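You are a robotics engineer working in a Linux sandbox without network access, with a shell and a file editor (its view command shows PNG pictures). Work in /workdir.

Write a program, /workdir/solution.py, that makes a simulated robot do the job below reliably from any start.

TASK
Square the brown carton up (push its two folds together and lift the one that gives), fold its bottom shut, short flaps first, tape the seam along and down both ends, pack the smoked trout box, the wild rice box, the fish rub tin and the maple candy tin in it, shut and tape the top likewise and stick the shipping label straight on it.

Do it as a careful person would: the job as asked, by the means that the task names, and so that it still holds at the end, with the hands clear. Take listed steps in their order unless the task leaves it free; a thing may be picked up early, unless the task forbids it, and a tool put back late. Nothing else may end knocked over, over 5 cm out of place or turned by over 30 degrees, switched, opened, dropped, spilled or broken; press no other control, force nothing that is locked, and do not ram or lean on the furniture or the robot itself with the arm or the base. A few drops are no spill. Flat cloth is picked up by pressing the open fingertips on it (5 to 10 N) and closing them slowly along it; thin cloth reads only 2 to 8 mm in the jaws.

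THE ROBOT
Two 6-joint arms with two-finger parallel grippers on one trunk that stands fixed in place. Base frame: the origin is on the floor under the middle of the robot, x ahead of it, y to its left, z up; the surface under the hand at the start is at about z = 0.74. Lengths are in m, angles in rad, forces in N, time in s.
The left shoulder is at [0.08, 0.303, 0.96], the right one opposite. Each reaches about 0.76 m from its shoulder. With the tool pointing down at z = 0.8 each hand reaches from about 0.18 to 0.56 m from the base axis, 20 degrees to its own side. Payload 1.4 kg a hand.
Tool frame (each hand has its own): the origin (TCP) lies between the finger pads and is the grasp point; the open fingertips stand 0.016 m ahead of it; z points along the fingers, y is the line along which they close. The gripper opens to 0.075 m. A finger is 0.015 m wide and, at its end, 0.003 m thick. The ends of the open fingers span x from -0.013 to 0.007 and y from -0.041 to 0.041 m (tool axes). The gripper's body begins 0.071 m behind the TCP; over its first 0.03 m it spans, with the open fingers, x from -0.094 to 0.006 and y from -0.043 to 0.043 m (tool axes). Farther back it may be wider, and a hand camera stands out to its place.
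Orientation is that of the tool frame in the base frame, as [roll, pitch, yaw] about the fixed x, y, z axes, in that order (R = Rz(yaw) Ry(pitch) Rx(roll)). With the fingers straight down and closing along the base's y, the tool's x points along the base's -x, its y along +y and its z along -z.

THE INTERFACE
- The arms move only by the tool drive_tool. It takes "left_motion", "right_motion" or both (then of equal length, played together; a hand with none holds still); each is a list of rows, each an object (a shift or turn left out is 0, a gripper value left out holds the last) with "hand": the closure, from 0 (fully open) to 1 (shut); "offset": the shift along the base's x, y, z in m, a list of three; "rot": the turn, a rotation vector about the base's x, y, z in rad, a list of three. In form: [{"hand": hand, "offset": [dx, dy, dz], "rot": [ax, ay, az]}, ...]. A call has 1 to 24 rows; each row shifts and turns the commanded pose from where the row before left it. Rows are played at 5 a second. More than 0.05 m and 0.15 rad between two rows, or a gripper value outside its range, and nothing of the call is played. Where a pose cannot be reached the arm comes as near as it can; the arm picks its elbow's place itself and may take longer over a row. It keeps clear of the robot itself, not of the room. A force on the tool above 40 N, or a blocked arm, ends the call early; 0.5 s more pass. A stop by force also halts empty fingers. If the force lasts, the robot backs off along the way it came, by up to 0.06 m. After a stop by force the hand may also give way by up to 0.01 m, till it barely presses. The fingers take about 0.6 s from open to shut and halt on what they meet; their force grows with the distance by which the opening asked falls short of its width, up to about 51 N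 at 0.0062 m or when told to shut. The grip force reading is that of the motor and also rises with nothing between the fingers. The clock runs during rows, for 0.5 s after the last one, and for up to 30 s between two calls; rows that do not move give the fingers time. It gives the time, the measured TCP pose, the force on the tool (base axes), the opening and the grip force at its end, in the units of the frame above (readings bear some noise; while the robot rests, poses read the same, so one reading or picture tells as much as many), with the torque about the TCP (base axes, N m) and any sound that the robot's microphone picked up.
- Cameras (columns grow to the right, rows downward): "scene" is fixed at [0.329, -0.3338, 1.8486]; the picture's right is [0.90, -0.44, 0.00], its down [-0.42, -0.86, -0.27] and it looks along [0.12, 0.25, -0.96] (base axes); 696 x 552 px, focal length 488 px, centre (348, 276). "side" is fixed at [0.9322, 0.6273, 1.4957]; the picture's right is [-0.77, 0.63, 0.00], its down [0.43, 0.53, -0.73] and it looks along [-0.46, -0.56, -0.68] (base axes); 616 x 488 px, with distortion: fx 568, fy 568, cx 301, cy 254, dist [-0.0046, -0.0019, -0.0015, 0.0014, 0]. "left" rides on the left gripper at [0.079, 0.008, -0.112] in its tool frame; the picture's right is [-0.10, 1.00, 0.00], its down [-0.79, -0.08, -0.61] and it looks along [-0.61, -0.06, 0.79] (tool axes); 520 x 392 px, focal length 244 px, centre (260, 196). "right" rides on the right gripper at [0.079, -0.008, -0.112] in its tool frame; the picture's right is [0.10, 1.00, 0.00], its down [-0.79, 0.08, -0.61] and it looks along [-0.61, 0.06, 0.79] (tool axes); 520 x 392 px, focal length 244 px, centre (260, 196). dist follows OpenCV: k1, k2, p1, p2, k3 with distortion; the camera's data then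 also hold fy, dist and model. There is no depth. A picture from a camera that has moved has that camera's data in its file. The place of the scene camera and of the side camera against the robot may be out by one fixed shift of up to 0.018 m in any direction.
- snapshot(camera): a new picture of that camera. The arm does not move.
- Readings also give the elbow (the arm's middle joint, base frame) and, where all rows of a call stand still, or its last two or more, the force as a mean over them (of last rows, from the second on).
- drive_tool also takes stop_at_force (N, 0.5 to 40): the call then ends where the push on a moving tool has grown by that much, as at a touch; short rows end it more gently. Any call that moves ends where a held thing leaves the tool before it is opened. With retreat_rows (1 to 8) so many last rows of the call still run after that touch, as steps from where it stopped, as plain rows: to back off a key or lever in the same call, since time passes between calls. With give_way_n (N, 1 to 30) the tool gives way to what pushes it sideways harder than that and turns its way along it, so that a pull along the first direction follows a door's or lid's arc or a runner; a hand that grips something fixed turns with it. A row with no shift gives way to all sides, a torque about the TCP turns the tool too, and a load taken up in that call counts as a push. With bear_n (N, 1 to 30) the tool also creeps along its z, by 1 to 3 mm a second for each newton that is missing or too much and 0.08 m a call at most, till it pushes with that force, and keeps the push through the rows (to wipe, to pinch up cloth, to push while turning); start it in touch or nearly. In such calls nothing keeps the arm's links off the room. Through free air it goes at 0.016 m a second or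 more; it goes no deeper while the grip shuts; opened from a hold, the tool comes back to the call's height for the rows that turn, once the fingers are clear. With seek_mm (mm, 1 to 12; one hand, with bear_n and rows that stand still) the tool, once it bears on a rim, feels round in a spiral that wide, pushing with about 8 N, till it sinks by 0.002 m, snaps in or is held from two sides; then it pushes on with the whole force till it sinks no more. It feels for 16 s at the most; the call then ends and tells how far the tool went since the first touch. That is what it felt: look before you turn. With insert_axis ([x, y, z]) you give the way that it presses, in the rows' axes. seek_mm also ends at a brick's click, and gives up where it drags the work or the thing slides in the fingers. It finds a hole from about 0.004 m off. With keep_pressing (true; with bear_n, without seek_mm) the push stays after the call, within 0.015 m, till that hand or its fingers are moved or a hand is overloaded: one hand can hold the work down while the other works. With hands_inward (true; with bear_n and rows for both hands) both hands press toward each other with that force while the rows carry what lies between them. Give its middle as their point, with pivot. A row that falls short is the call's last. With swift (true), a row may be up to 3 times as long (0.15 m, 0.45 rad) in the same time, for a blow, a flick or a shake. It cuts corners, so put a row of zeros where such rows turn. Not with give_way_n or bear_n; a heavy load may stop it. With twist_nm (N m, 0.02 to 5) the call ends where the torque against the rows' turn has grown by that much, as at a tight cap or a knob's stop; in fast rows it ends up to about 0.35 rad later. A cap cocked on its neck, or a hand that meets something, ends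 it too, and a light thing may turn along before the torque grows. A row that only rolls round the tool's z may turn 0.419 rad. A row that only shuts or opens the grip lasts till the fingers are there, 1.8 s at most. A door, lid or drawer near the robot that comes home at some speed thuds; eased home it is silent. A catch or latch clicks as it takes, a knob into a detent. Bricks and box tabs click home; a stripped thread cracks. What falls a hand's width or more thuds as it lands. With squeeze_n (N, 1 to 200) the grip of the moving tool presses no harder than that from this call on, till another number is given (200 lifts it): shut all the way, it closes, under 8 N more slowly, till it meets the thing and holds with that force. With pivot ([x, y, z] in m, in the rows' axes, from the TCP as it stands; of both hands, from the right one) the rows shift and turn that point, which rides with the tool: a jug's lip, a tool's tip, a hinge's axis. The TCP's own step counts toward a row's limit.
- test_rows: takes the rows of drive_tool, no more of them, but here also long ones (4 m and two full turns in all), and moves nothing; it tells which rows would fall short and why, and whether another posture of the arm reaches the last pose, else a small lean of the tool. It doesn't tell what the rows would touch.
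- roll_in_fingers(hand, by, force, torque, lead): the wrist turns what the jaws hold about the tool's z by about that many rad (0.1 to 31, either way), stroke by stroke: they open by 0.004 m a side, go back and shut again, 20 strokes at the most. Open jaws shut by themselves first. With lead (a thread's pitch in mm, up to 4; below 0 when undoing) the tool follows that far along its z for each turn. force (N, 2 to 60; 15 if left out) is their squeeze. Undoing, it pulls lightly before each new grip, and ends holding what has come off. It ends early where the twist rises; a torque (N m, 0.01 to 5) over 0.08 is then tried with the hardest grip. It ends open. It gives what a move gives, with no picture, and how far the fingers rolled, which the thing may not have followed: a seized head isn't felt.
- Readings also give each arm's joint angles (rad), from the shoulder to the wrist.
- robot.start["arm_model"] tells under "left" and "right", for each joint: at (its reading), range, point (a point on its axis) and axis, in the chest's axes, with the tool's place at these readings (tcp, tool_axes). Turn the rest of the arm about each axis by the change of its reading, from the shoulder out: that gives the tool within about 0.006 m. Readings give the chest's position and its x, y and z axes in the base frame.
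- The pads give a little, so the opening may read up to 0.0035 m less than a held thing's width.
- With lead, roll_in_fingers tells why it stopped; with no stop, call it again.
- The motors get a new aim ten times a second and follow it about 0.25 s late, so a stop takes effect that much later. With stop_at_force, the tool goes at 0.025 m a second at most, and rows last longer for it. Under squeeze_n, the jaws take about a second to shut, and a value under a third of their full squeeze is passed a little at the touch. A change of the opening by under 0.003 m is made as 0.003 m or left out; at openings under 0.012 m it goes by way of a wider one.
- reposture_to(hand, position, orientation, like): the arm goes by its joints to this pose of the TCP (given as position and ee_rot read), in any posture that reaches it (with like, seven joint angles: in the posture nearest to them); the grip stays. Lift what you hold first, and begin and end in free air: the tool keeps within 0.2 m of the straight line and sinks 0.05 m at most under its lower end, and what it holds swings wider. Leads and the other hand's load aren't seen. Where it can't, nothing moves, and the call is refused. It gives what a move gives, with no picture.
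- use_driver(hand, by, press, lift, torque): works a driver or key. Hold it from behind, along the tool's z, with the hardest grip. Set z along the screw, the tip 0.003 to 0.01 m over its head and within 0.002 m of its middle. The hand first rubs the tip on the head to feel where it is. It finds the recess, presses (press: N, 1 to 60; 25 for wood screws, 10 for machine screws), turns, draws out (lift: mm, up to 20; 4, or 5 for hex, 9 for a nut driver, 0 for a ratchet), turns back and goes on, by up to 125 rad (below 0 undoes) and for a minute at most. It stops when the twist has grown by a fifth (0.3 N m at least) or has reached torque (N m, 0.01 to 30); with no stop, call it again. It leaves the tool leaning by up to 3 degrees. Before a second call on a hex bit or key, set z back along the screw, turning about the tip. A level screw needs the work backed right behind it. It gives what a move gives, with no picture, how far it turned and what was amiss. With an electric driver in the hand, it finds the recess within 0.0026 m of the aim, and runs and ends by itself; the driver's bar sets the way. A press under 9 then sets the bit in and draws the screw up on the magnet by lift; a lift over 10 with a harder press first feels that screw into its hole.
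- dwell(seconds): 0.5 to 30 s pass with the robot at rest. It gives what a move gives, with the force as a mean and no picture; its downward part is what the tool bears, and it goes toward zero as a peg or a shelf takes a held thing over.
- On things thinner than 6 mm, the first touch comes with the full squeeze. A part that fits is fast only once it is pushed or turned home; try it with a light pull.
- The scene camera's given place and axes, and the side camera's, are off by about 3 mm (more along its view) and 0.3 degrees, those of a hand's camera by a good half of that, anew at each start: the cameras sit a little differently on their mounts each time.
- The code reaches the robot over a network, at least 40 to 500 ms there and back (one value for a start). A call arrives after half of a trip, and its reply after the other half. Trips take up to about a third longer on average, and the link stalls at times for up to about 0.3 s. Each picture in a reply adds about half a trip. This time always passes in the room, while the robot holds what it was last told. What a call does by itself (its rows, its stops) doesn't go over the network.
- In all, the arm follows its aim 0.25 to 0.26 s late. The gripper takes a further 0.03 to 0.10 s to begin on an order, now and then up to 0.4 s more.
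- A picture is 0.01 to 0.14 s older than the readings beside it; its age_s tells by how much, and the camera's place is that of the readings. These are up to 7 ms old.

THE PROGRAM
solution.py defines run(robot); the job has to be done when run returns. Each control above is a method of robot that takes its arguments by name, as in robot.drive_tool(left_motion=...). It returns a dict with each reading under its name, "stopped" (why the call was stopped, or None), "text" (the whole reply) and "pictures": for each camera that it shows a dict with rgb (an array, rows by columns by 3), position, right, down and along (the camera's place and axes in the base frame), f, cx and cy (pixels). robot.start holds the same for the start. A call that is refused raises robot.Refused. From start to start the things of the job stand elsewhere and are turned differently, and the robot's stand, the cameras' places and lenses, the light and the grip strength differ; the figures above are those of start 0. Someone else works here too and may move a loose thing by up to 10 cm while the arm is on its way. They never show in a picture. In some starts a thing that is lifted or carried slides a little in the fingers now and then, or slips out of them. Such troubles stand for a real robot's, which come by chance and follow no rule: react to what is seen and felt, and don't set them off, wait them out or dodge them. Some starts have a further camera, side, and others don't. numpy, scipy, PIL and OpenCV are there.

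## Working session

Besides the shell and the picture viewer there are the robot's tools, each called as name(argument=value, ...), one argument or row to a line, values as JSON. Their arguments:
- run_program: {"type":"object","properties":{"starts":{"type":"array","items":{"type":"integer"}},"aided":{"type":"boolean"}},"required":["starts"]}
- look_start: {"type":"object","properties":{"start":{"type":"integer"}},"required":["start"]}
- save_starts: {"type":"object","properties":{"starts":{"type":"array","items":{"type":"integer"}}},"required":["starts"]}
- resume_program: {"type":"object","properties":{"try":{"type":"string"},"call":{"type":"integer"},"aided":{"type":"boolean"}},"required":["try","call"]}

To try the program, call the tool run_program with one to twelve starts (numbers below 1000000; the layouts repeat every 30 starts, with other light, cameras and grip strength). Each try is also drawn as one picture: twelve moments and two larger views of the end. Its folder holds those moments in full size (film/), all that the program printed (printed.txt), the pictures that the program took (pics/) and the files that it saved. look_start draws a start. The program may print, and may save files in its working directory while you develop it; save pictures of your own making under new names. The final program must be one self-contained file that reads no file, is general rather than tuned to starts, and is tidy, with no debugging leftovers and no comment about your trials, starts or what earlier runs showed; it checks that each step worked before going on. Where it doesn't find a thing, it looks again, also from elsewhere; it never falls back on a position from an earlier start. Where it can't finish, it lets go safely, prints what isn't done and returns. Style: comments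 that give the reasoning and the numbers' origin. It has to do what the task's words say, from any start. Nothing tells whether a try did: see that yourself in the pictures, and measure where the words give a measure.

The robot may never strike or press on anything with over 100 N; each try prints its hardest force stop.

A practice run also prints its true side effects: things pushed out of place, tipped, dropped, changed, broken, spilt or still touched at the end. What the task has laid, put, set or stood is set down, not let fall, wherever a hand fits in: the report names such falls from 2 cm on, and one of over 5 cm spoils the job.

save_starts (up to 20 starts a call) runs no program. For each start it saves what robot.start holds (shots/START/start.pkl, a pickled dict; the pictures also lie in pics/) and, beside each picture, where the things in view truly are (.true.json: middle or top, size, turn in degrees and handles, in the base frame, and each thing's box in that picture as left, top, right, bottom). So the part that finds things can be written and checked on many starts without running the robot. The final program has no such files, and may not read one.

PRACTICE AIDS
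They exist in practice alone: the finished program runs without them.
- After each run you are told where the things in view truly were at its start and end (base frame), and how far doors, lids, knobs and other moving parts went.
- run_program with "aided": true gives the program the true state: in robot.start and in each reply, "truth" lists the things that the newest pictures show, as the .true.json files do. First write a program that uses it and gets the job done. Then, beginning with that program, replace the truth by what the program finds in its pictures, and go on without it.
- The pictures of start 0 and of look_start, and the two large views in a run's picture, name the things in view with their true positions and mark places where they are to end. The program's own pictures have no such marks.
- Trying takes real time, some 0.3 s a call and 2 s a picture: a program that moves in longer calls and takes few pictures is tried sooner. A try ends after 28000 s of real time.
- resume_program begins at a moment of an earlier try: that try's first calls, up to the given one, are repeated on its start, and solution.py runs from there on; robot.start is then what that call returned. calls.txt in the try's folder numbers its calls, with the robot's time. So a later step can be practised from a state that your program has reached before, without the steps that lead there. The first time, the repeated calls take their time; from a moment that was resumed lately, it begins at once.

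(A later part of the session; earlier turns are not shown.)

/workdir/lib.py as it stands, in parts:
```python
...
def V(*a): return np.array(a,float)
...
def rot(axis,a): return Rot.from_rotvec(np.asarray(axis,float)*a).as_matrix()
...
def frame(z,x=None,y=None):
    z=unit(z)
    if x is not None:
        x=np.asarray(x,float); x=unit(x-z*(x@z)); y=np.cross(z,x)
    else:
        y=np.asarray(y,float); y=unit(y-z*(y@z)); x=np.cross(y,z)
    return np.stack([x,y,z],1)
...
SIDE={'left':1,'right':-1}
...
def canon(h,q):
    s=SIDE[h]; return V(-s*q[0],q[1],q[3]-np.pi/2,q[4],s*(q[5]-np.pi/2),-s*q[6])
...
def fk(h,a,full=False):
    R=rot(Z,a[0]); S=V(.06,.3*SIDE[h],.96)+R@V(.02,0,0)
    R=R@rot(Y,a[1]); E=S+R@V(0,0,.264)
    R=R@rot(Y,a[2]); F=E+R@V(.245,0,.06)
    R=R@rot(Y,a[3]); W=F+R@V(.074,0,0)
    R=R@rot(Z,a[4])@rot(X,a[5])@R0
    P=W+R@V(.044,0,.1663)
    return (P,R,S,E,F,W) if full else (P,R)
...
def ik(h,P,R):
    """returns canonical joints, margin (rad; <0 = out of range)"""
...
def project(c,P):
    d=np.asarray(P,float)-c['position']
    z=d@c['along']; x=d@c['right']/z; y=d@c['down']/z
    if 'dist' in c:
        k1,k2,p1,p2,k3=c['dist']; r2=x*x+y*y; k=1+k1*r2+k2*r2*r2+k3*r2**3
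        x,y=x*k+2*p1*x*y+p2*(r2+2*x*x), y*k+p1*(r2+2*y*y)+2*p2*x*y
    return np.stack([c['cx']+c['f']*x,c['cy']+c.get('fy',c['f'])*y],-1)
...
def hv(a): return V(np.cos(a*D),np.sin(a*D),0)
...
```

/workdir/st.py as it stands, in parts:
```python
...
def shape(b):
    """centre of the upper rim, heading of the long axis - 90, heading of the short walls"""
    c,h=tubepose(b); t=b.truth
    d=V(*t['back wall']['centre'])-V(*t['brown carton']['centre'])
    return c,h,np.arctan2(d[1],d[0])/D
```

run_program(
  starts=[2,5,13,17,23,28],
  aided=true,
)

```text
start 2: the program ran to its end; ended at 125 s after 58 calls; force stops 0; side effects: none; picture: runs/080_start2/film.png
truly, at the start (base frame, m): brown carton middle [0.442, -0.006, 0.742], turned -77.0 degrees; smoked trout box middle [0.325, 0.241, 0.754], turned 119.0 degrees; brown carton inside top [0.399, -0.016, 0.823], turned -77.0 degrees; wild rice box middle [0.462, 0.411, 0.758], turned 36.0 degrees; fish rub tin middle [0.47, 0.194, 0.759], turned 95.0 degrees; maple candy tin middle [0.607, 0.275, 0.759], turned 88.0 degrees; shipping label middle [0.552, -0.555, 0.815], turned -110.0 degrees; blue tape gun middle [0.405, -0.379, 0.769], turned 1.0 degrees; label feeder middle [0.577, -0.564, 0.777], turned -110.0 degrees; brown carton right bottom flap middle [0.4, -0.211, 0.745], turned to -0.0 degrees (shut 90.0, open 0.0); brown carton back bottom flap middle [0.39, -0.182, 0.751], turned to 0.0 degrees (shut 90.0, open 0.0); brown carton right wall middle [0.486, -0.191, 0.745], turned to 2.0 degrees (shut 90.0, open 0.0); brown carton back wall middle [0.479, -0.161, 0.751], turned to 178.0 degrees (shut 90.0, open 0.0)
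truly, at the end (base frame, m): brown carton middle [0.442, -0.006, 0.742], turned -77.0 degrees; smoked trout box middle [0.325, 0.241, 0.754], turned 119.0 degrees; brown carton inside top [0.399, -0.016, 0.823], turned -77.0 degrees; wild rice box middle [0.462, 0.411, 0.758], turned 36.0 degrees; fish rub tin middle [0.47, 0.194, 0.759], turned 95.0 degrees; maple candy tin middle [0.607, 0.275, 0.759], turned 88.0 degrees; shipping label middle [0.552, -0.555, 0.815], turned -110.0 degrees; blue tape gun middle [0.405, -0.379, 0.769], turned 1.0 degrees
truly, parts that move: brown carton right bottom flap turns from 90 (shut) to 0 (open) degrees: -0 at the start, -0 to -0 on the way, -0 at the end; brown carton back bottom flap turns from 90 (shut) to 0 (open) degrees: 0 at the start, 0 to 0 on the way, 0 at the end; brown carton right wall turns from 90 (shut) to 0 (open) degrees: 2 at the start, 2 to 2 on the way, 2 at the end; brown carton back wall turns from 90 (shut) to 0 (open) degrees: 178 at the start, 178 to 178 on the way, 178 at the end; brown carton left bottom flap turns from 90 (shut) to 0 (open) degrees: 0 at the start, 0 to 0 on the way, 0 at the end; brown carton left wall turns from 90 (shut) to 0 (open) degrees: 2 at the start, 2 to 2 on the way, 2 at the end; brown carton left top flap turns from 90 (shut) to 0 (open) degrees: 0 at the start, 0 to 0 on the way, 0 at the end; brown carton front top flap turns from 90 (shut) to 0 (open) degrees: 0 at the start, 0 to 0 on the way, 0 at the end

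start 5: the program ran to its end; ended at 121 s after 58 calls; force stops 0; side effects: none; picture: runs/080_start5/film.png
truly, at the start (base frame, m): smoked trout box middle [0.314, 0.424, 0.754], turned 12.0 degrees; brown carton inside top [0.455, 0.157, 0.823], turned -103.0 degrees; wild rice box middle [0.476, 0.348, 0.758], turned -121.0 degrees; fish rub tin middle [0.322, 0.285, 0.759], turned -102.0 degrees; maple candy tin middle [0.31, 0.178, 0.759], turned -116.0 degrees; shipping label middle [0.365, -0.429, 0.815], turned -109.0 degrees; brown carton back bottom flap middle [0.373, 0.012, 0.751], turned to 0.0 degrees (shut 90.0, open 0.0); brown carton right bottom flap middle [0.37, -0.018, 0.745], turned to -0.0 degrees (shut 90.0, open 0.0); brown carton left bottom flap middle [0.42, 0.196, 0.748], turned to 0.0 degrees (shut 90.0, open 0.0); brown carton front bottom flap middle [0.409, 0.168, 0.742], turned to 0.0 degrees (shut 90.0, open 0.0); brown carton back wall middle [0.462, -0.009, 0.751], turned to 178.0 degrees (shut 90.0, open 0.0); brown carton right wall middle [0.455, -0.038, 0.745], turned to 2.0 degrees (shut 90.0, open 0.0); brown carton left wall middle [0.505, 0.177, 0.748], turned to 2.0 degrees (shut 90.0, open 0.0); brown carton right top flap middle [0.541, -0.058, 0.745], turned to -0.0 degrees (shut 90.0, open 0.0); blue tape gun middle [0.431, -0.237, 0.769], turned 3.0 degrees; brown carton back top flap middle [0.551, -0.029, 0.751], turned to 0.0 degrees (shut 90.0, open 0.0)
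truly, at the end (base frame, m): smoked trout box middle [0.314, 0.424, 0.754], turned 12.0 degrees; brown carton inside top [0.455, 0.157, 0.823], turned -103.0 degrees; wild rice box middle [0.476, 0.348, 0.758], turned -121.0 degrees; fish rub tin middle [0.322, 0.285, 0.759], turned -102.0 degrees; maple candy tin middle [0.31, 0.178, 0.759], turned -116.0 degrees; shipping label middle [0.365, -0.429, 0.815], turned -109.0 degrees; label feeder middle [0.39, -0.437, 0.777], turned -109.0 degrees
truly, parts that move: brown carton back bottom flap turns from 90 (shut) to 0 (open) degrees: 0 at the start, 0 to 0 on the way, 0 at the end; brown carton right bottom flap turns from 90 (shut) to 0 (open) degrees: -0 at the start, -0 to -0 on the way, -0 at the end; brown carton left bottom flap turns from 90 (shut) to 0 (open) degrees: 0 at the start, 0 to 0 on the way, 0 at the end; brown carton front bottom flap turns from 90 (shut) to 0 (open) degrees: 0 at the start, 0 to 0 on the way, 0 at the end; brown carton back wall turns from 90 (shut) to 0 (open) degrees: 178 at the start, 178 to 178 on the way, 178 at the end; brown carton right wall turns from 90 (shut) to 0 (open) degrees: 2 at the start, 2 to 2 on the way, 2 at the end; brown carton left wall turns from 90 (shut) to 0 (open) degrees: 2 at the start, 2 to 2 on the way, 2 at the end; brown carton right top flap turns from 90 (shut) to 0 (open) degrees: -0 at the start, -0 to -0 on the way, -0 at the end

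start 13: the program ran to its end; ended at 139 s after 58 calls; force stops 0; side effects: none; picture: runs/080_start13/film.png
truly, at the start (base frame, m): brown carton middle [0.312, 0.102, 0.742], turned -63.0 degrees; smoked trout box middle [0.251, 0.348, 0.754], turned -104.0 degrees; brown carton inside top [0.272, 0.082, 0.823], turned -63.0 degrees; wild rice box middle [0.362, 0.378, 0.758], turned -118.0 degrees; fish rub tin middle [0.48, 0.46, 0.759], turned -114.0 degrees; maple candy tin middle [0.536, 0.276, 0.759], turned -4.0 degrees; shipping label middle [0.328, -0.447, 0.815], turned -62.0 degrees; brown carton back bottom flap middle [0.303, -0.082, 0.751], turned to 0.0 degrees (shut 90.0, open 0.0); brown carton front bottom flap middle [0.231, 0.06, 0.742], turned to 0.0 degrees (shut 90.0, open 0.0); brown carton left bottom flap middle [0.221, 0.089, 0.748], turned to 0.0 degrees (shut 90.0, open 0.0); brown carton back wall middle [0.385, -0.041, 0.751], turned to 178.0 degrees (shut 90.0, open 0.0); brown carton left wall middle [0.299, 0.129, 0.748], turned to 2.0 degrees (shut 90.0, open 0.0); brown carton left top flap middle [0.377, 0.168, 0.748], turned to 0.0 degrees (shut 90.0, open 0.0); brown carton back top flap middle [0.466, 0.0, 0.751], turned to 0.0 degrees (shut 90.0, open 0.0); brown carton front top flap middle [0.394, 0.143, 0.742], turned to 0.0 degrees (shut 90.0, open 0.0); blue tape gun middle [0.415, -0.248, 0.769], turned 3.0 degrees
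truly, at the end (base frame, m): smoked trout box middle [0.251, 0.348, 0.754], turned -104.0 degrees; brown carton inside top [0.272, 0.082, 0.823], turned -63.0 degrees; wild rice box middle [0.362, 0.378, 0.758], turned -118.0 degrees; fish rub tin middle [0.48, 0.46, 0.759], turned -114.0 degrees; maple candy tin middle [0.536, 0.276, 0.759], turned -4.0 degrees; shipping label middle [0.328, -0.447, 0.815], turned -62.0 degrees; label feeder middle [0.351, -0.435, 0.777], turned -62.0 degrees
truly, parts that move: brown carton back bottom flap turns from 90 (shut) to 0 (open) degrees: 0 at the start, 0 to 0 on the way, 0 at the end; brown carton front bottom flap turns from 90 (shut) to 0 (open) degrees: 0 at the start, 0 to 0 on the way, 0 at the end; brown carton left bottom flap turns from 90 (shut) to 0 (open) degrees: 0 at the start, 0 to 0 on the way, 0 at the end; brown carton back wall turns from 90 (shut) to 0 (open) degrees: 178 at the start, 178 to 178 on the way, 178 at the end; brown carton left wall turns from 90 (shut) to 0 (open) degrees: 2 at the start, 2 to 2 on the way, 2 at the end; brown carton left top flap turns from 90 (shut) to 0 (open) degrees: 0 at the start, 0 to 0 on the way, 0 at the end; brown carton back top flap turns from 90 (shut) to 0 (open) degrees: 0 at the start, 0 to 0 on the way, 0 at the end; brown carton front top flap turns from 90 (shut) to 0 (open) degrees: 0 at the start, 0 to 0 on the way, 0 at the end

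start 17: the program ran to its end; ended at 120 s after 58 calls; force stops 0; side effects: none; picture: runs/080_start17/film.png
truly, at the start (base frame, m): brown carton middle [0.48, 0.0, 0.742], turned -90.0 degrees; smoked trout box middle [0.364, 0.272, 0.754], turned -78.0 degrees; brown carton inside top [0.435, 0.0, 0.823], turned -90.0 degrees; wild rice box middle [0.477, 0.293, 0.758], turned 51.0 degrees; fish rub tin middle [0.635, 0.278, 0.759], turned 116.0 degrees; maple candy tin middle [0.61, 0.19, 0.759], turned 130.0 degrees; shipping label middle [0.485, -0.53, 0.815], turned -90.0 degrees; brown carton back bottom flap middle [0.389, -0.16, 0.751], turned to 0.0 degrees (shut 90.0, open 0.0); brown carton right bottom flap middle [0.393, -0.19, 0.745], turned to -0.0 degrees (shut 90.0, open 0.0); brown carton front bottom flap middle [0.389, 0.0, 0.742], turned to 0.0 degrees (shut 90.0, open 0.0); brown carton left bottom flap middle [0.393, 0.03, 0.748], turned to 0.0 degrees (shut 90.0, open 0.0); brown carton back wall middle [0.48, -0.16, 0.751], turned to 178.0 degrees (shut 90.0, open 0.0); brown carton right wall middle [0.48, -0.19, 0.745], turned to 2.0 degrees (shut 90.0, open 0.0); brown carton left wall middle [0.48, 0.03, 0.748], turned to 2.0 degrees (shut 90.0, open 0.0); brown carton back top flap middle [0.571, -0.16, 0.751], turned to 0.0 degrees (shut 90.0, open 0.0); brown carton right top flap middle [0.568, -0.19, 0.745], turned to -0.0 degrees (shut 90.0, open 0.0)
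truly, at the end (base frame, m): brown carton middle [0.48, 0.0, 0.742], turned -90.0 degrees; smoked trout box middle [0.364, 0.272, 0.754], turned -78.0 degrees; brown carton inside top [0.435, 0.0, 0.823], turned -90.0 degrees; wild rice box middle [0.477, 0.293, 0.758], turned 51.0 degrees; fish rub tin middle [0.635, 0.278, 0.759], turned 116.0 degrees; maple candy tin middle [0.61, 0.19, 0.759], turned 130.0 degrees; shipping label middle [0.485, -0.53, 0.815], turned -90.0 degrees; label feeder middle [0.511, -0.53, 0.777], turned -90.0 degrees
truly, parts that move: brown carton back bottom flap turns from 90 (shut) to 0 (open) degrees: 0 at the start, 0 to 0 on the way, 0 at the end; brown carton right bottom flap turns from 90 (shut) to 0 (open) degrees: -0 at the start, -0 to -0 on the way, -0 at the end; brown carton front bottom flap turns from 90 (shut) to 0 (open) degrees: 0 at the start, 0 to 0 on the way, 0 at the end; brown carton left bottom flap turns from 90 (shut) to 0 (open) degrees: 0 at the start, 0 to 0 on the way, 0 at the end; brown carton back wall turns from 90 (shut) to 0 (open) degrees: 178 at the start, 178 to 178 on the way, 178 at the end; brown carton right wall turns from 90 (shut) to 0 (open) degrees: 2 at the start, 2 to 2 on the way, 2 at the end; brown carton left wall turns from 90 (shut) to 0 (open) degrees: 2 at the start, 2 to 2 on the way, 2 at the end; brown carton back top flap turns from 90 (shut) to 0 (open) degrees: 0 at the start, 0 to 0 on the way, 0 at the end

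start 23: the program ran to its end; ended at 119 s after 58 calls; force stops 0; side effects: none; picture: runs/080_start23/film.png
truly, at the start (base frame, m): brown carton middle [0.488, 0.127, 0.742], turned -82.0 degrees; smoked trout box middle [0.529, 0.463, 0.754], turned 90.0 degrees; brown carton inside top [0.444, 0.121, 0.823], turned -82.0 degrees; wild rice box middle [0.359, 0.31, 0.758], turned -111.0 degrees; fish rub tin middle [0.364, 0.444, 0.759], turned 51.0 degrees; maple candy tin middle [0.599, 0.327, 0.759], turned -26.0 degrees; shipping label middle [0.354, -0.459, 0.815], turned -85.0 degrees; brown carton back bottom flap middle [0.42, -0.044, 0.751], turned to 0.0 degrees (shut 90.0, open 0.0); brown carton right bottom flap middle [0.428, -0.073, 0.745], turned to -0.0 degrees (shut 90.0, open 0.0); brown carton front bottom flap middle [0.398, 0.114, 0.742], turned to 0.0 degrees (shut 90.0, open 0.0); brown carton left bottom flap middle [0.397, 0.145, 0.748], turned to 0.0 degrees (shut 90.0, open 0.0); brown carton back wall middle [0.511, -0.031, 0.751], turned to 178.0 degrees (shut 90.0, open 0.0); brown carton right wall middle [0.515, -0.061, 0.745], turned to 2.0 degrees (shut 90.0, open 0.0); brown carton left wall middle [0.484, 0.157, 0.748], turned to 2.0 degrees (shut 90.0, open 0.0); blue tape gun middle [0.422, -0.255, 0.769], turned -23.0 degrees; brown carton left top flap middle [0.57, 0.169, 0.748], turned to 0.0 degrees (shut 90.0, open 0.0)
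truly, at the end (base frame, m): smoked trout box middle [0.529, 0.463, 0.754], turned 90.0 degrees; brown carton inside top [0.444, 0.121, 0.823], turned -82.0 degrees; wild rice box middle [0.359, 0.31, 0.758], turned -111.0 degrees; fish rub tin middle [0.364, 0.444, 0.759], turned 51.0 degrees; maple candy tin middle [0.599, 0.327, 0.759], turned -26.0 degrees; shipping label middle [0.354, -0.459, 0.815], turned -85.0 degrees; label feeder middle [0.38, -0.457, 0.777], turned -85.0 degrees
truly, parts that move: brown carton back bottom flap turns from 90 (shut) to 0 (open) degrees: 0 at the start, 0 to 0 on the way, 0 at the end; brown carton right bottom flap turns from 90 (shut) to 0 (open) degrees: -0 at the start, -0 to -0 on the way, -0 at the end; brown carton front bottom flap turns from 90 (shut) to 0 (open) degrees: 0 at the start, 0 to 0 on the way, 0 at the end; brown carton left bottom flap turns from 90 (shut) to 0 (open) degrees: 0 at the start, 0 to 0 on the way, 0 at the end; brown carton back wall turns from 90 (shut) to 0 (open) degrees: 178 at the start, 178 to 178 on the way, 178 at the end; brown carton right wall turns from 90 (shut) to 0 (open) degrees: 2 at the start, 2 to 2 on the way, 2 at the end; brown carton left wall turns from 90 (shut) to 0 (open) degrees: 2 at the start, 2 to 2 on the way, 2 at the end; brown carton left top flap turns from 90 (shut) to 0 (open) degrees: 0 at the start, 0 to 0 on the way, 0 at the end

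start 28: the program ran to its end; ended at 129 s after 58 calls; force stops 0; side effects: none; picture: runs/080_start28/film.png
truly, at the start (base frame, m): brown carton middle [0.493, -0.05, 0.742], turned -88.0 degrees; smoked trout box middle [0.36, 0.162, 0.754], turned 65.0 degrees; brown carton inside top [0.448, -0.051, 0.823], turned -88.0 degrees; wild rice box middle [0.498, 0.265, 0.758], turned -148.0 degrees; fish rub tin middle [0.715, 0.164, 0.759], turned -100.0 degrees; maple candy tin middle [0.522, 0.136, 0.759], turned -13.0 degrees; shipping label middle [0.574, -0.583, 0.815], turned -114.0 degrees; brown carton back bottom flap middle [0.406, -0.213, 0.751], turned to 0.0 degrees (shut 90.0, open 0.0); brown carton front bottom flap middle [0.401, -0.053, 0.742], turned to 0.0 degrees (shut 90.0, open 0.0); brown carton back wall middle [0.497, -0.21, 0.751], turned to 178.0 degrees (shut 90.0, open 0.0); brown carton left bottom flap middle [0.405, -0.022, 0.748], turned to 0.0 degrees (shut 90.0, open 0.0); brown carton left wall middle [0.492, -0.02, 0.748], turned to 2.0 degrees (shut 90.0, open 0.0); blue tape gun middle [0.45, -0.386, 0.769], turned 0.0 degrees; brown carton back top flap middle [0.588, -0.208, 0.751], turned to 0.0 degrees (shut 90.0, open 0.0); brown carton front top flap middle [0.584, -0.048, 0.742], turned to 0.0 degrees (shut 90.0, open 0.0); brown carton left top flap middle [0.579, -0.018, 0.748], turned to 0.0 degrees (shut 90.0, open 0.0)
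truly, at the end (base frame, m): brown carton middle [0.493, -0.05, 0.742], turned -88.0 degrees; smoked trout box middle [0.36, 0.162, 0.754], turned 65.0 degrees; brown carton inside top [0.448, -0.051, 0.823], turned -88.0 degrees; wild rice box middle [0.498, 0.265, 0.758], turned -148.0 degrees; fish rub tin middle [0.715, 0.164, 0.759], turned -100.0 degrees; maple candy tin middle [0.522, 0.136, 0.759], turned -13.0 degrees; shipping label middle [0.574, -0.583, 0.815], turned -114.0 degrees; blue tape gun middle [0.45, -0.386, 0.769], turned 0.0 degrees
truly, parts that move: brown carton back bottom flap turns from 90 (shut) to 0 (open) degrees: 0 at the start, 0 to 0 on the way, 0 at the end; brown carton front bottom flap turns from 90 (shut) to 0 (open) degrees: 0 at the start, 0 to 0 on the way, 0 at the end; brown carton back wall turns from 90 (shut) to 0 (open) degrees: 178 at the start, 178 to 178 on the way, 178 at the end; brown carton left bottom flap turns from 90 (shut) to 0 (open) degrees: 0 at the start, 0 to 0 on the way, 0 at the end; brown carton left wall turns from 90 (shut) to 0 (open) degrees: 2 at the start, 2 to 2 on the way, 2 at the end; brown carton back top flap turns from 90 (shut) to 0 (open) degrees: 0 at the start, 0 to 0 on the way, 0 at the end; brown carton front top flap turns from 90 (shut) to 0 (open) degrees: 0 at the start, 0 to 0 on the way, 0 at the end; brown carton left top flap turns from 90 (shut) to 0 (open) degrees: 0 at the start, 0 to 0 on the way, 0 at the end
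```

```bash
cd /workdir; ls -d runs/08*; cat runs/08*/log.txt | grep -v jpath | head; ./py - <<'E'
import pickle,glob,cv2,numpy as np
d=pickle.load(open(sorted(glob.glob('runs/08*/cal.pkl'))[1],'rb'))
ims=[cv2.resize(np.ascontiguousarray(x[1]['rgb'][:,:,::-1]),(260,196),interpolation=cv2.INTER_AREA) for x in d]; ims+=[ims[0]*0]*3
cv2.imwrite('v/m.png',np.vstack([np.hstack(ims[i*6:i*6+6]) for i in range(5)]))
E
```

```text
runs/080_start13
runs/080_start17
runs/080_start2
runs/080_start23
runs/080_start28
runs/080_start5
```

View /workdir/v/m.png

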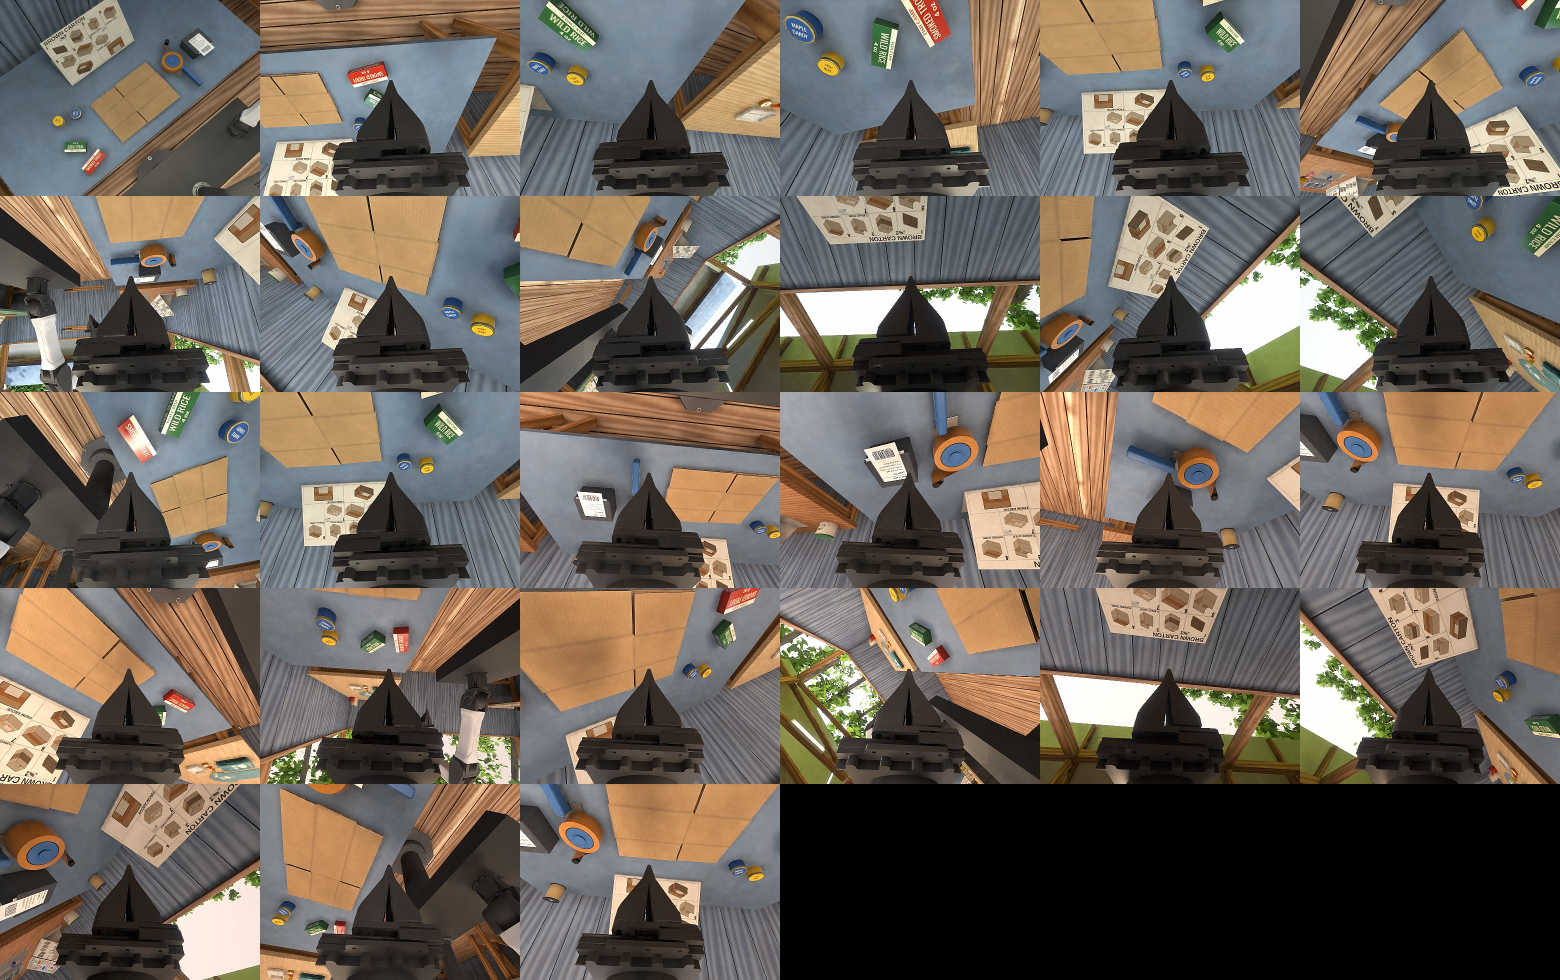

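```bash
cd /workdir; cat > calfit.py <<'E'
from lib import *
import glob
from scipy.optimize import least_squares
def corners(t):
    c=V(*t['centre']); s=V(*t['size']); z0,z1=t['foot_top_z']
    if 'tin' in t['name']: return np.array([V(c[0],c[1],z)+hv(a)*.0265 for a in range(0,360,15) for z in (z0,z1)])
    if 'label' in t['name']: z0=z1=.8152
    return np.array([V(c[0],c[1],z)+hv(t['yaw'])*s[0]/2*i+hv(t['yaw']+90)*s[1]/2*j for i in (1,-1) for j in (1,-1) for z in (z0,z1)])
def cam(c):
    return {k:(np.array(v) if k!='rgb' else v) for k,v in c.items()}
def load(f):
    out=[]
    for h,c,r,T in pickle.load(open(f,'rb')):
        c=cam(c); obs=[]
        for t in T:
            if t.get('box') and (t['name'].endswith(('tin','box','label'))):
                K=corners(t)
                if ((K-c['position'])@c['along']).min()<.03: continue
                uv=project(c,K); b=np.array(t['box'],float); e=b-np.r_[uv.min(0),uv.max(0)]
                sz=b[2:]-b[:2]; H,W=c['rgb'].shape[:2]
                if b[0]>1 and b[1]>1 and b[2]<W-1 and b[3]<H-1 and (abs(e[2:]-e[:2])<1.5+.08*sz).all(): obs.append((K,b))
        d=dict(h=h,c=c,obs=obs)
        if h!='scene':
            P=V(*r[h+'_position']); R=Rot.from_euler('xyz',r[h+'_ee_rot']).as_matrix()
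            d.update(P=P,R=R,q=ik(h,P,R)[0],Cp=R.T@(c['position']-P),Cr=R.T@np.stack([c['right'],c['down'],c['along']],1),qr=canon(h,r[h+'_joint angles']))
        out.append(d)
    return out
def mkcam(d,dq,mount=np.zeros(6)):
    P,R=fk(d['h'],d['q']+dq); C=R@rot(mount[3:],1)@d['Cr']
    return dict(d['c'],position=P+R@(d['Cp']+mount[:3]),right=C[:,0],down=C[:,1],along=C[:,2])
def res(d,c):
    o=[]
    for K,b in d['obs']:
        uv=project(c,K); o.append(b-np.r_[uv.min(0),uv.max(0)])
    return np.concatenate(o) if o else np.zeros(0)
if __name__=='__main__':
  for f in sorted(glob.glob('runs/080*/cal.pkl')):
    A=load(f)
    for h in SIDE:
        L=[d for d in A if d['h']==h]
        F=lambda x:np.concatenate([res(d,mkcam(d,x[:6],x[6:])) for d in L]+[x[:6]/.05,x[6:9]/.002,x[9:]/.003])
        r0=F(np.zeros(12))[:-12]; s=least_squares(F,np.zeros(12),loss='soft_l1',x_scale=.01); r=s.fun[:-12]
        print(f[9:16],h,len(r)//4,'rms0 %.1f rms %.2f med %.2f'%(r0.std(),r.std(),np.median(abs(r))),'dq',(s.x[:6]/D).round(1),'mount',(s.x[6:9]*1e3).round(1),(s.x[9:]/D).round(1))
    print('   q vs reading',np.abs([d['q']-d['qr'] for d in A if d['h']!='scene']).max(0)/D, A[1]['Cp'],A[14]['Cp'])
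E
./py calfit.py
```

```text
start13 left 0 rms0 nan rms nan med nan dq [0. 0. 0. 0. 0. 0.] mount [0. 0. 0.] [0. 0. 0.]
start13 right 0 rms0 nan rms nan med nan dq [0. 0. 0. 0. 0. 0.] mount [0. 0. 0.] [0. 0. 0.]
   q vs reading [0.1101 0.0826 0.1294 0.1775 0.0995 0.1156] [ 0.0792  0.0085 -0.1113] [ 0.0787 -0.0084 -0.1113]
start17 left 0 rms0 nan rms nan med nan dq [0. 0. 0. 0. 0. 0.] mount [0. 0. 0.] [0. 0. 0.]
start17 right 0 rms0 nan rms nan med nan dq [0. 0. 0. 0. 0. 0.] mount [0. 0. 0.] [0. 0. 0.]
   q vs reading [0.093  0.1113 0.167  0.1845 0.1292 0.1351] [ 0.0793  0.0077 -0.1109] [ 0.0785 -0.0077 -0.1112]
start2/ left 0 rms0 nan rms nan med nan dq [0. 0. 0. 0. 0. 0.] mount [0. 0. 0.] [0. 0. 0.]
start2/ right 0 rms0 nan rms nan med nan dq [0. 0. 0. 0. 0. 0.] mount [0. 0. 0.] [0. 0. 0.]
   q vs reading [0.0945 0.082  0.1556 0.1417 0.1181 0.11  ] [ 0.0785  0.0077 -0.111 ] [ 0.079  -0.0072 -0.1112]
start23 left 0 rms0 nan rms nan med nan dq [0. 0. 0. 0. 0. 0.] mount [0. 0. 0.] [0. 0. 0.]
start23 right 0 rms0 nan rms nan med nan dq [0. 0. 0. 0. 0. 0.] mount [0. 0. 0.] [0. 0. 0.]
   q vs reading [0.1019 0.1402 0.1471 0.209  0.1073 0.1176] [ 0.0788  0.0084 -0.1108] [ 0.0795 -0.0083 -0.111 ]
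start28 left 0 rms0 nan rms nan med nan dq [0. 0. 0. 0. 0. 0.] mount [0. 0. 0.] [0. 0. 0.]
start28 right 0 rms0 nan rms nan med nan dq [0. 0. 0. 0. 0. 0.] mount [0. 0. 0.] [0. 0. 0.]
   q vs reading [0.0883 0.0948 0.134  0.1947 0.1474 0.154 ] [ 0.0786  0.0079 -0.1108] [ 0.0795 -0.0077 -0.1108]
start5/ left 0 rms0 nan rms nan med nan dq [0. 0. 0. 0. 0. 0.] mount [0. 0. 0.] [0. 0. 0.]
start5/ right 0 rms0 nan rms nan med nan dq [0. 0. 0. 0. 0. 0.] mount [0. 0. 0.] [0. 0. 0.]
   q vs reading [0.0979 0.0866 0.2224 0.2316 0.1358 0.1151] [ 0.0787  0.0076 -0.111 ] [ 0.0795 -0.0073 -0.1109]
numpy/_core/_methods.py:222: RuntimeWarning: Degrees of freedom <= 0 for slice
  ret = _var(a, axis=axis, dtype=dtype, out=out, ddof=ddof,
numpy/_core/_methods.py:180: RuntimeWarning: invalid value encountered in divide
  arrmean = um.true_divide(arrmean, div, out=arrmean,
numpy/_core/_methods.py:214: RuntimeWarning: invalid value encountered in scalar divide
  ret = ret.dtype.type(ret / rcount)
numpy/_core/fromnumeric.py:3860: RuntimeWarning: Mean of empty slice.
  return _methods._mean(a, axis=axis, dtype=dtype,
numpy/_core/_methods.py:144: RuntimeWarning: invalid value encountered in scalar divide
  ret = ret.dtype.type(ret / rcount)
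```

```bash
cd /workdir; ./py - <<'E'
import pickle
d=pickle.load(open('runs/080_start17/cal.pkl','rb'))
print(d[4][3][1:3]); print({k:v for k,v in d[4][1].items() if k!='rgb'})
E
ls runs/080_start17/pics | head -5
```

```text
[{'name': 'smoked trout box', 'centre': [0.364, 0.272, 0.754], 'size': [0.12, 0.052, 0.028], 'yaw': -78.0, 'tilt': 0, 'foot_top_z': [0.74, 0.768]}, {'name': 'brown carton inside', 'top': [0.435, 0.0, 0.823], 'size': [0.208, 0.148], 'yaw': -90.0}]
{'position': array([0.2682, 0.1564, 1.0781]), 'right': array([0.091 , 0.9955, 0.0262]), 'down': array([ 0.5311, -0.0708,  0.8443]), 'along': array([ 0.8424, -0.063 , -0.5352]), 'f': 243.8, 'cx': 260.0, 'cy': 196.0, 'age_s': 0.036}
000_left.json
000_left.png
000_right.json
000_right.png
000_scene.json
```

```bash
cd /workdir; cat > ba.py <<'E'
from lib import *
import glob,sys
from scipy.optimize import least_squares
def cam(c): return {k:(np.array(v) if k!='rgb' else v) for k,v in c.items()}
def handmask(h):
    m=np.full((392,520),255,np.uint8)
    p=np.array([(260,148),(300,175),(345,240),(350,285),(405,285),(410,392),(125,392),(115,285),(185,280),(190,230),(235,175)])
    p[:,0]+=38 if h=='left' else -6
    cv2.fillPoly(m,[p],0); return m
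sift=cv2.SIFT_create(1500,contrastThreshold=.025)
def feats(d):
    g=cv2.cvtColor(d['c']['rgb'],cv2.COLOR_RGB2GRAY)
    k,des=sift.detectAndCompute(g,None if d['h']=='scene' else handmask(d['h']))
    des=np.sqrt(des/des.sum(1,keepdims=True)); uv=np.array([p.pt for p in k])+.25
    c=d['c']; b=np.c_[(uv[:,0]-c['cx'])/c['f'],(uv[:,1]-c['cy'])/c['f'],np.ones(len(uv))]
    d.update(uv=uv,des=des,b=b/np.linalg.norm(b,axis=1)[:,None],sz=np.array([p.size for p in k]))
def load(f):
    out=[]
    for h,c,r,T in pickle.load(open(f,'rb')):
        c=cam(c); C=frame(c['along'],x=c['right']); d=dict(h=h,c=c,C=C,p=c['position'],T=T)
        if h!='scene':
            P=V(*r[h+'_position']); R=Rot.from_euler('xyz',r[h+'_ee_rot']).as_matrix()
            d.update(P=P,R=R,q=ik(h,P,R)[0],Cp=R.T@(c['position']-P),Cr=R.T@C)
        feats(d); out.append(d)
    return out
def match(a,b):
    S=a['des']@b['des'].T; j=S.argmax(1); i=np.arange(len(j)); s1=S[i,j]; mutual=S.argmax(0)[j]==i; S[i,j]=-1; s2=S.max(1)
    ok=mutual&((1-s1)<.64*(1-s2)); i,j=i[ok],j[ok]
    ra,rb=a['b'][i]@a['C'].T,b['b'][j]@b['C'].T; t=b['p']-a['p']
    n=np.cross(ra,t); n/=np.linalg.norm(n,axis=1)[:,None]+1e-9
    ok=abs((n*rb).sum(1))<.12; i,j=i[ok],j[ok]
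    if len(i)<12: return i[:0],j[:0]
    E,m=cv2.findEssentialMat(a['b'][i,:2]/a['b'][i,2:],b['b'][j,:2]/b['b'][j,2:],np.eye(3),cv2.RANSAC,.999,.005)
    if m is None or m.sum()<12: return i[:0],j[:0]
    m=m.ravel()>0; return i[m],j[m]
def tracks(A):
    par={}
    def find(x):
        while par.setdefault(x,x)!=x: x=par[x]
        return x
    N=np.zeros((len(A),len(A)),int)
    for a in range(len(A)):
        for b in range(a):
            i,j=match(A[a],A[b]); N[a,b]=len(i)
            for x,y in zip(i,j): par[find((a,x))]=find((b,y))
    G={}
    for x in list(par): G.setdefault(find(x),[]).append(x)
    G=[g for g in G.values() if len({v for v,_ in g})==len(g) and len(g)>=3]
    return np.array([(k,v,i) for k,g in enumerate(G) for v,i in g]),N
if __name__=='__main__':
  for f in sorted(glob.glob('runs/080*/cal.pkl')):
    A=load(f); O,N=tracks(A); print(f,O[:,0].max()+1,len(O),np.bincount(O[:,1],minlength=27))
    for d in A: d.pop('des')
    pickle.dump((A,O),open(f.replace('cal','trk'),'wb'))
E
time ./py ba.py; ./py - <<'E'
from ba import *
A,O=pickle.load(open('runs/080_start17/trk.pkl','rb'))
ims=[]
for v in (0,4,17,19):
    im=np.ascontiguousarray(A[v]['c']['rgb'][:,:,::-1])
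    if v: im[handmask(A[v]['h'])==0]//=2; im[handmask(A[v]['h'])==0,2]+=60
    for i in O[O[:,1]==v,2]: cv2.circle(im,tuple(A[v]['uv'][i].astype(int)),2,(0,255,0),-1)
    ims.append(cv2.resize(im,(520,392)))
cv2.imwrite('v/m.png',np.vstack([np.hstack(ims[:2]),np.hstack(ims[2:])]))
E
```

```text
runs/080_start13/cal.pkl 393 1659 [115  94   6  22 111  44  41  64   3 123 155  83  21 105  37  18   0  71  72  32  39  16 110 140  55  13  69]
runs/080_start17/cal.pkl 320 1261 [132  69  16  47  90  42  10  24   0  54  84  60  16  81  39  59   1  34  51  27  27  16  64  99  79   8  32]
runs/080_start2/cal.pkl 511 2158 [ 77  80  39  26 142  81  22  62  15 165 220 136   5 140  63  26   0 106 107  35  47  14 170 188  74  21  97]
runs/080_start23/cal.pkl 346 1343 [ 49  48  25  24  73  44   8  29   3  76 103  66   4  61  50  27   0  73  72  31  45  20 102 158  79   0  73]
runs/080_start28/cal.pkl 553 2379 [140  90  34  49 169  63  54 122  14 158 147  95  51 170  27 123   9  72  61  49  60  30 140 190 179  18  65]
runs/080_start5/cal.pkl 480 2053 [106  83  22  33 151  49  19  55   6 163 195 133   7 166  39  65   0  62 125  28  32  16 135 194 118   0  51]
real	0m25.102s
user	0m41.681s
sys	0m0.816s
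```

View /workdir/v/m.png

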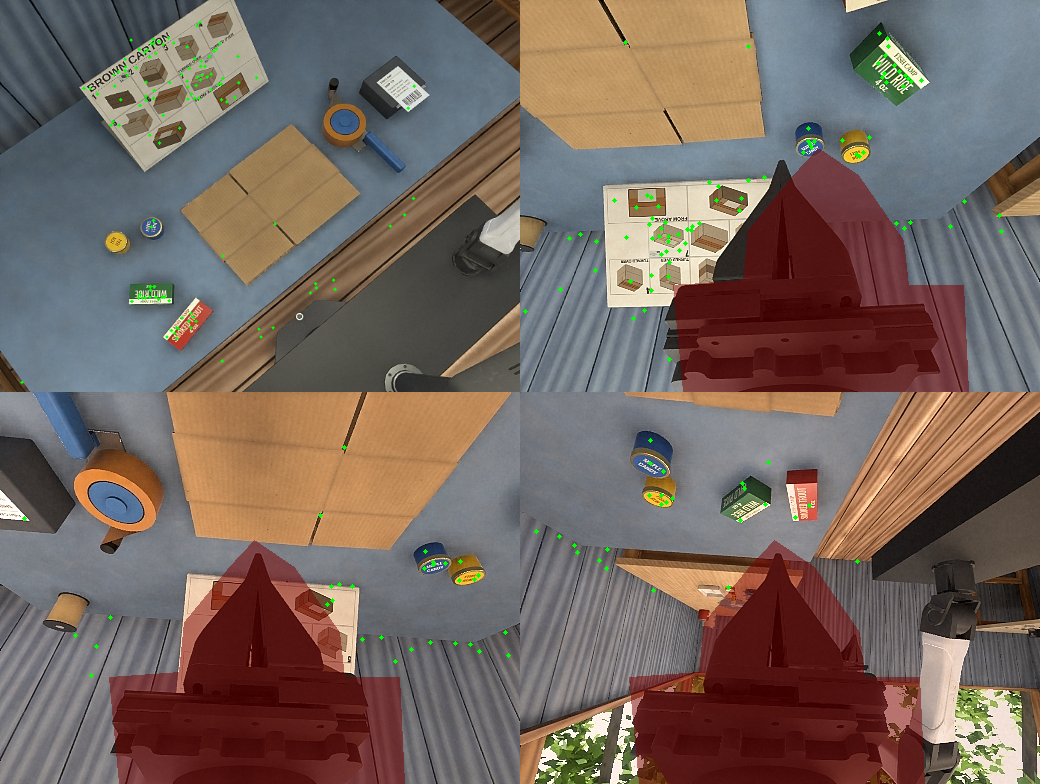

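```bash
cd /workdir; sed -i "s/p\[:,0\]+=38 if h=='left' else -6/p[:,0]+=2 if h=='left' else -4/" ba.py; ./py ba.py >/dev/null; cat > ba2.py <<'E'
from ba import *
def solve(A,O,poses,x0,prior,loss='cauchy'):
    K,Vw=O[:,0],O[:,1]; B=np.array([A[v]['b'][i] for _,v,i in O]); F=np.array([A[v]['c']['f'] for v in Vw]); n=K.max()+1
    w=np.ones(len(O)); dist=np.ones(len(O))
    def geom(x):
        p,C=poses(x); p=p[Vw]; r=np.einsum('nij,nj->ni',C[Vw],B)
        M=(np.eye(3)-r[:,:,None]*r[:,None])*(w*(F/dist)**2)[:,None,None]
        H=np.zeros((n,3,3)); g=np.zeros((n,3)); np.add.at(H,K,M); np.add.at(g,K,np.einsum('nij,nj->ni',M,p))
        P=np.linalg.solve(H+1e-3*np.eye(3),g[...,None])[...,0]; d=np.einsum('nji,nj->ni',C[Vw],P[K]-p); L=np.linalg.norm(d,axis=1)
        return np.cross(d/L[:,None],B)*F[:,None],L,P,(d*B).sum(1)>0
    x=x0
    for sc in (20,8,3,1.5,1,1):
        for _ in range(2):
            e,L,P,fr=geom(x); dist=np.clip(L,.1,5); w=fr/(1+(e**2).sum(1)/sc**2)**2+1e-6
        f=lambda x:np.r_[(geom(x)[0]*np.sqrt(w)[:,None]).ravel()/.5,prior(x)]
        for _ in range(2):
            r=f(x); J=np.stack([(f(x+1e-6*d)-r)/1e-6 for d in np.eye(len(x))],1); x=x-np.linalg.solve(J.T@J,J.T@r)
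    e,L,P,fr=geom(x); return x,np.linalg.norm(e,axis=1),P,np.linalg.inv(J.T@J)
def model(A,free=False):
    def poses(x):
        ps=[];Cs=[]
        for k,d in enumerate(A):
            if d['h']=='scene': ps.append(d['p']+x[24:27]); Cs.append(rot(x[27:30],1)@d['C']); continue
            y=x[:12] if d['h']=='left' else x[12:24]
            P,R=fk(d['h'],d['q']+y[:6]+(x[30+6*k:36+6*k] if free else 0)); ps.append(P+R@(d['Cp']+y[6:9])); Cs.append(R@rot(y[9:],1)@d['Cr'])
        return np.array(ps),np.array(Cs)
    s=np.r_[([.03]*6+[.0015]*3+[.003]*3)*2,[.01]*3,[.005]*3,[.01]*(6*len(A) if free else 0)]
    return poses,np.zeros(len(s)),lambda x:x/s
if __name__=='__main__':
  for f in sorted(glob.glob('runs/080*/trk.pkl')):
    A,O=pickle.load(open(f,'rb'))
    x,e,P,C=solve(A,O,*model(A))
    print(f[9:16],'med %.2f  in1.5: %.2f'%(np.median(e),(e<1.5).mean()),'scene',(x[24:27]*1e3).round(),(x[27:30]/D).round(2))
    for y in (x[:12],x[12:24]): print('    dq',(y[:6]/D).round(1),'mount',(y[6:9]*1e3).round(1),(y[9:]/D).round(1))
    print('    sd',(np.sqrt(np.diag(C))[:6]/D).round(2),'per view',np.array([np.median(e[O[:,1]==v]) if (O[:,1]==v).any() else 0 for v in range(27)]).round(1))
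E
time ./py ba2.py
```

```text
start13 med 0.37  in1.5: 0.84 scene [ -6.  -5. -15.] [-0.31  0.37  0.01]
    dq [ 0.2  1.   1.9 -0.2 -1.4 -1.3] mount [ 2.3  0.5 -4.2] [-0.1 -0.2 -0. ]
    dq [-0.3  1.6  1.1  1.2  0.6  1.9] mount [-0.1 -1.  -0.3] [ 0.1 -0.2  0. ]
    sd [0.05 0.08 0.13 0.1  0.03 0.17] per view [0.2 0.4 0.3 0.2 0.4 0.8 0.4 0.6 1.8 0.2 0.3 0.3 1.7 0.3 0.8 0.3 0.  0.4 0.4 1.5 0.7 0.9 0.3 0.3 0.7 0.6 0.3]
start17 med 0.36  in1.5: 0.84 scene [ 49. -19.   4.] [ 0.29  1.07 -0.97]
    dq [-1.5  1.3 -0.3 -2.   0.7 -2.2] mount [-2.7 -0.4 -0.1] [ 0.1  0.2 -0. ]
    dq [-1.   0.4  1.3 -0.1 -1.   1.1] mount [ 1.8  1.2 -2.9] [-0.  -0.1 -0. ]
    sd [0.06 0.1  0.16 0.14 0.04 0.17] per view [0.2 0.4 0.6 0.4 0.4 1.  0.2 1.2 0.1 0.3 0.4 0.6 0.3 0.3 0.5 0.2 0.1 0.4 0.5 1.6 0.8 0.5 0.4 0.3 0.3 0.8 0.3]
start2/ med 0.33  in1.5: 0.86 scene [ 6. 12.  4.] [ 0.2   0.23 -0.63]
    dq [-0.8  0.5  0.6 -1.8  0.6 -2. ] mount [ 3.6  2.1 -1.9] [-0.2 -0.2 -0.1]
    dq [-0.3  1.1 -0.2  0.3 -1.9  1.2] mount [ 0.8 -0.4 -1.7] [-0.  0.  0.]
    sd [0.05 0.08 0.12 0.1  0.03 0.17] per view [0.2 0.4 0.4 1.6 0.4 0.4 0.3 0.8 1.1 0.2 0.2 0.3 1.  0.3 0.4 0.7 0.  0.4 0.3 0.2 1.2 0.6 0.2 0.3 0.4 0.5 0.3]
start23 med 0.32  in1.5: 0.83 scene [ -9. -22.  -5.] [-0.26  0.11 -2.48]
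    dq [-3.   0.8  0.4 -2.6  1.8 -1. ] mount [ 3.  -1.6 -1.6] [-0.  -0.2  0. ]
    dq [-1.8  1.9  0.4  3.1 -1.4 -1.7] mount [ 3.5  0.5 -3.9] [ 0.2 -0.1 -0. ]
    sd [0.07 0.12 0.2  0.16 0.04 0.17] per view [0.2 1.3 0.3 0.2 0.3 0.3 1.6 1.7 0.1 0.2 0.2 0.2 1.5 0.3 0.5 0.2 0.  0.5 0.4 3.  0.9 0.1 0.2 0.3 0.3 0.  0.3]
start28 med 0.35  in1.5: 0.85 scene [-8. 11. -4.] [-0.11  0.51 -1.12]
    dq [-0.6  1.   0.1  0.2 -1.1  1. ] mount [2.2 3.4 0.4] [ 0.2  0.  -0.1]
    dq [-0.5  0.2  1.2  1.3 -1.5  1.7] mount [ 0.6  1.4 -1.4] [ 0.1  0.2 -0. ]
    sd [0.04 0.07 0.11 0.09 0.02 0.17] per view [0.2 0.5 1.1 0.9 0.3 0.6 0.8 1.3 0.5 0.2 0.3 0.3 0.4 0.4 1.8 0.2 0.5 0.3 0.9 1.4 0.6 0.2 0.3 0.3 0.3 1.5 0.4]
start5/ med 0.34  in1.5: 0.86 scene [ 2. 13. -8.] [-0.22  0.35  0.63]
    dq [ 0.7  1.4  0.6  0.8 -0.6 -4. ] mount [ 2.5  0.6 -2.3] [ 0.2 -0.2 -0.1]
    dq [ 0.5  1.2  0.9 -0.7 -1.4  2.5] mount [ 3.5 -0.6 -3.9] [-0.1 -0.1  0. ]
    sd [0.05 0.08 0.12 0.1  0.03 0.17] per view [0.2 0.3 1.4 0.3 0.5 1.  1.6 1.1 0.5 0.2 0.3 0.4 0.9 0.3 0.4 0.2 0.  0.4 0.3 2.  1.3 0.2 0.3 0.3 0.4 0.  0.3]
real	0m10.465s
user	0m10.434s
sys	0m0.152s
```

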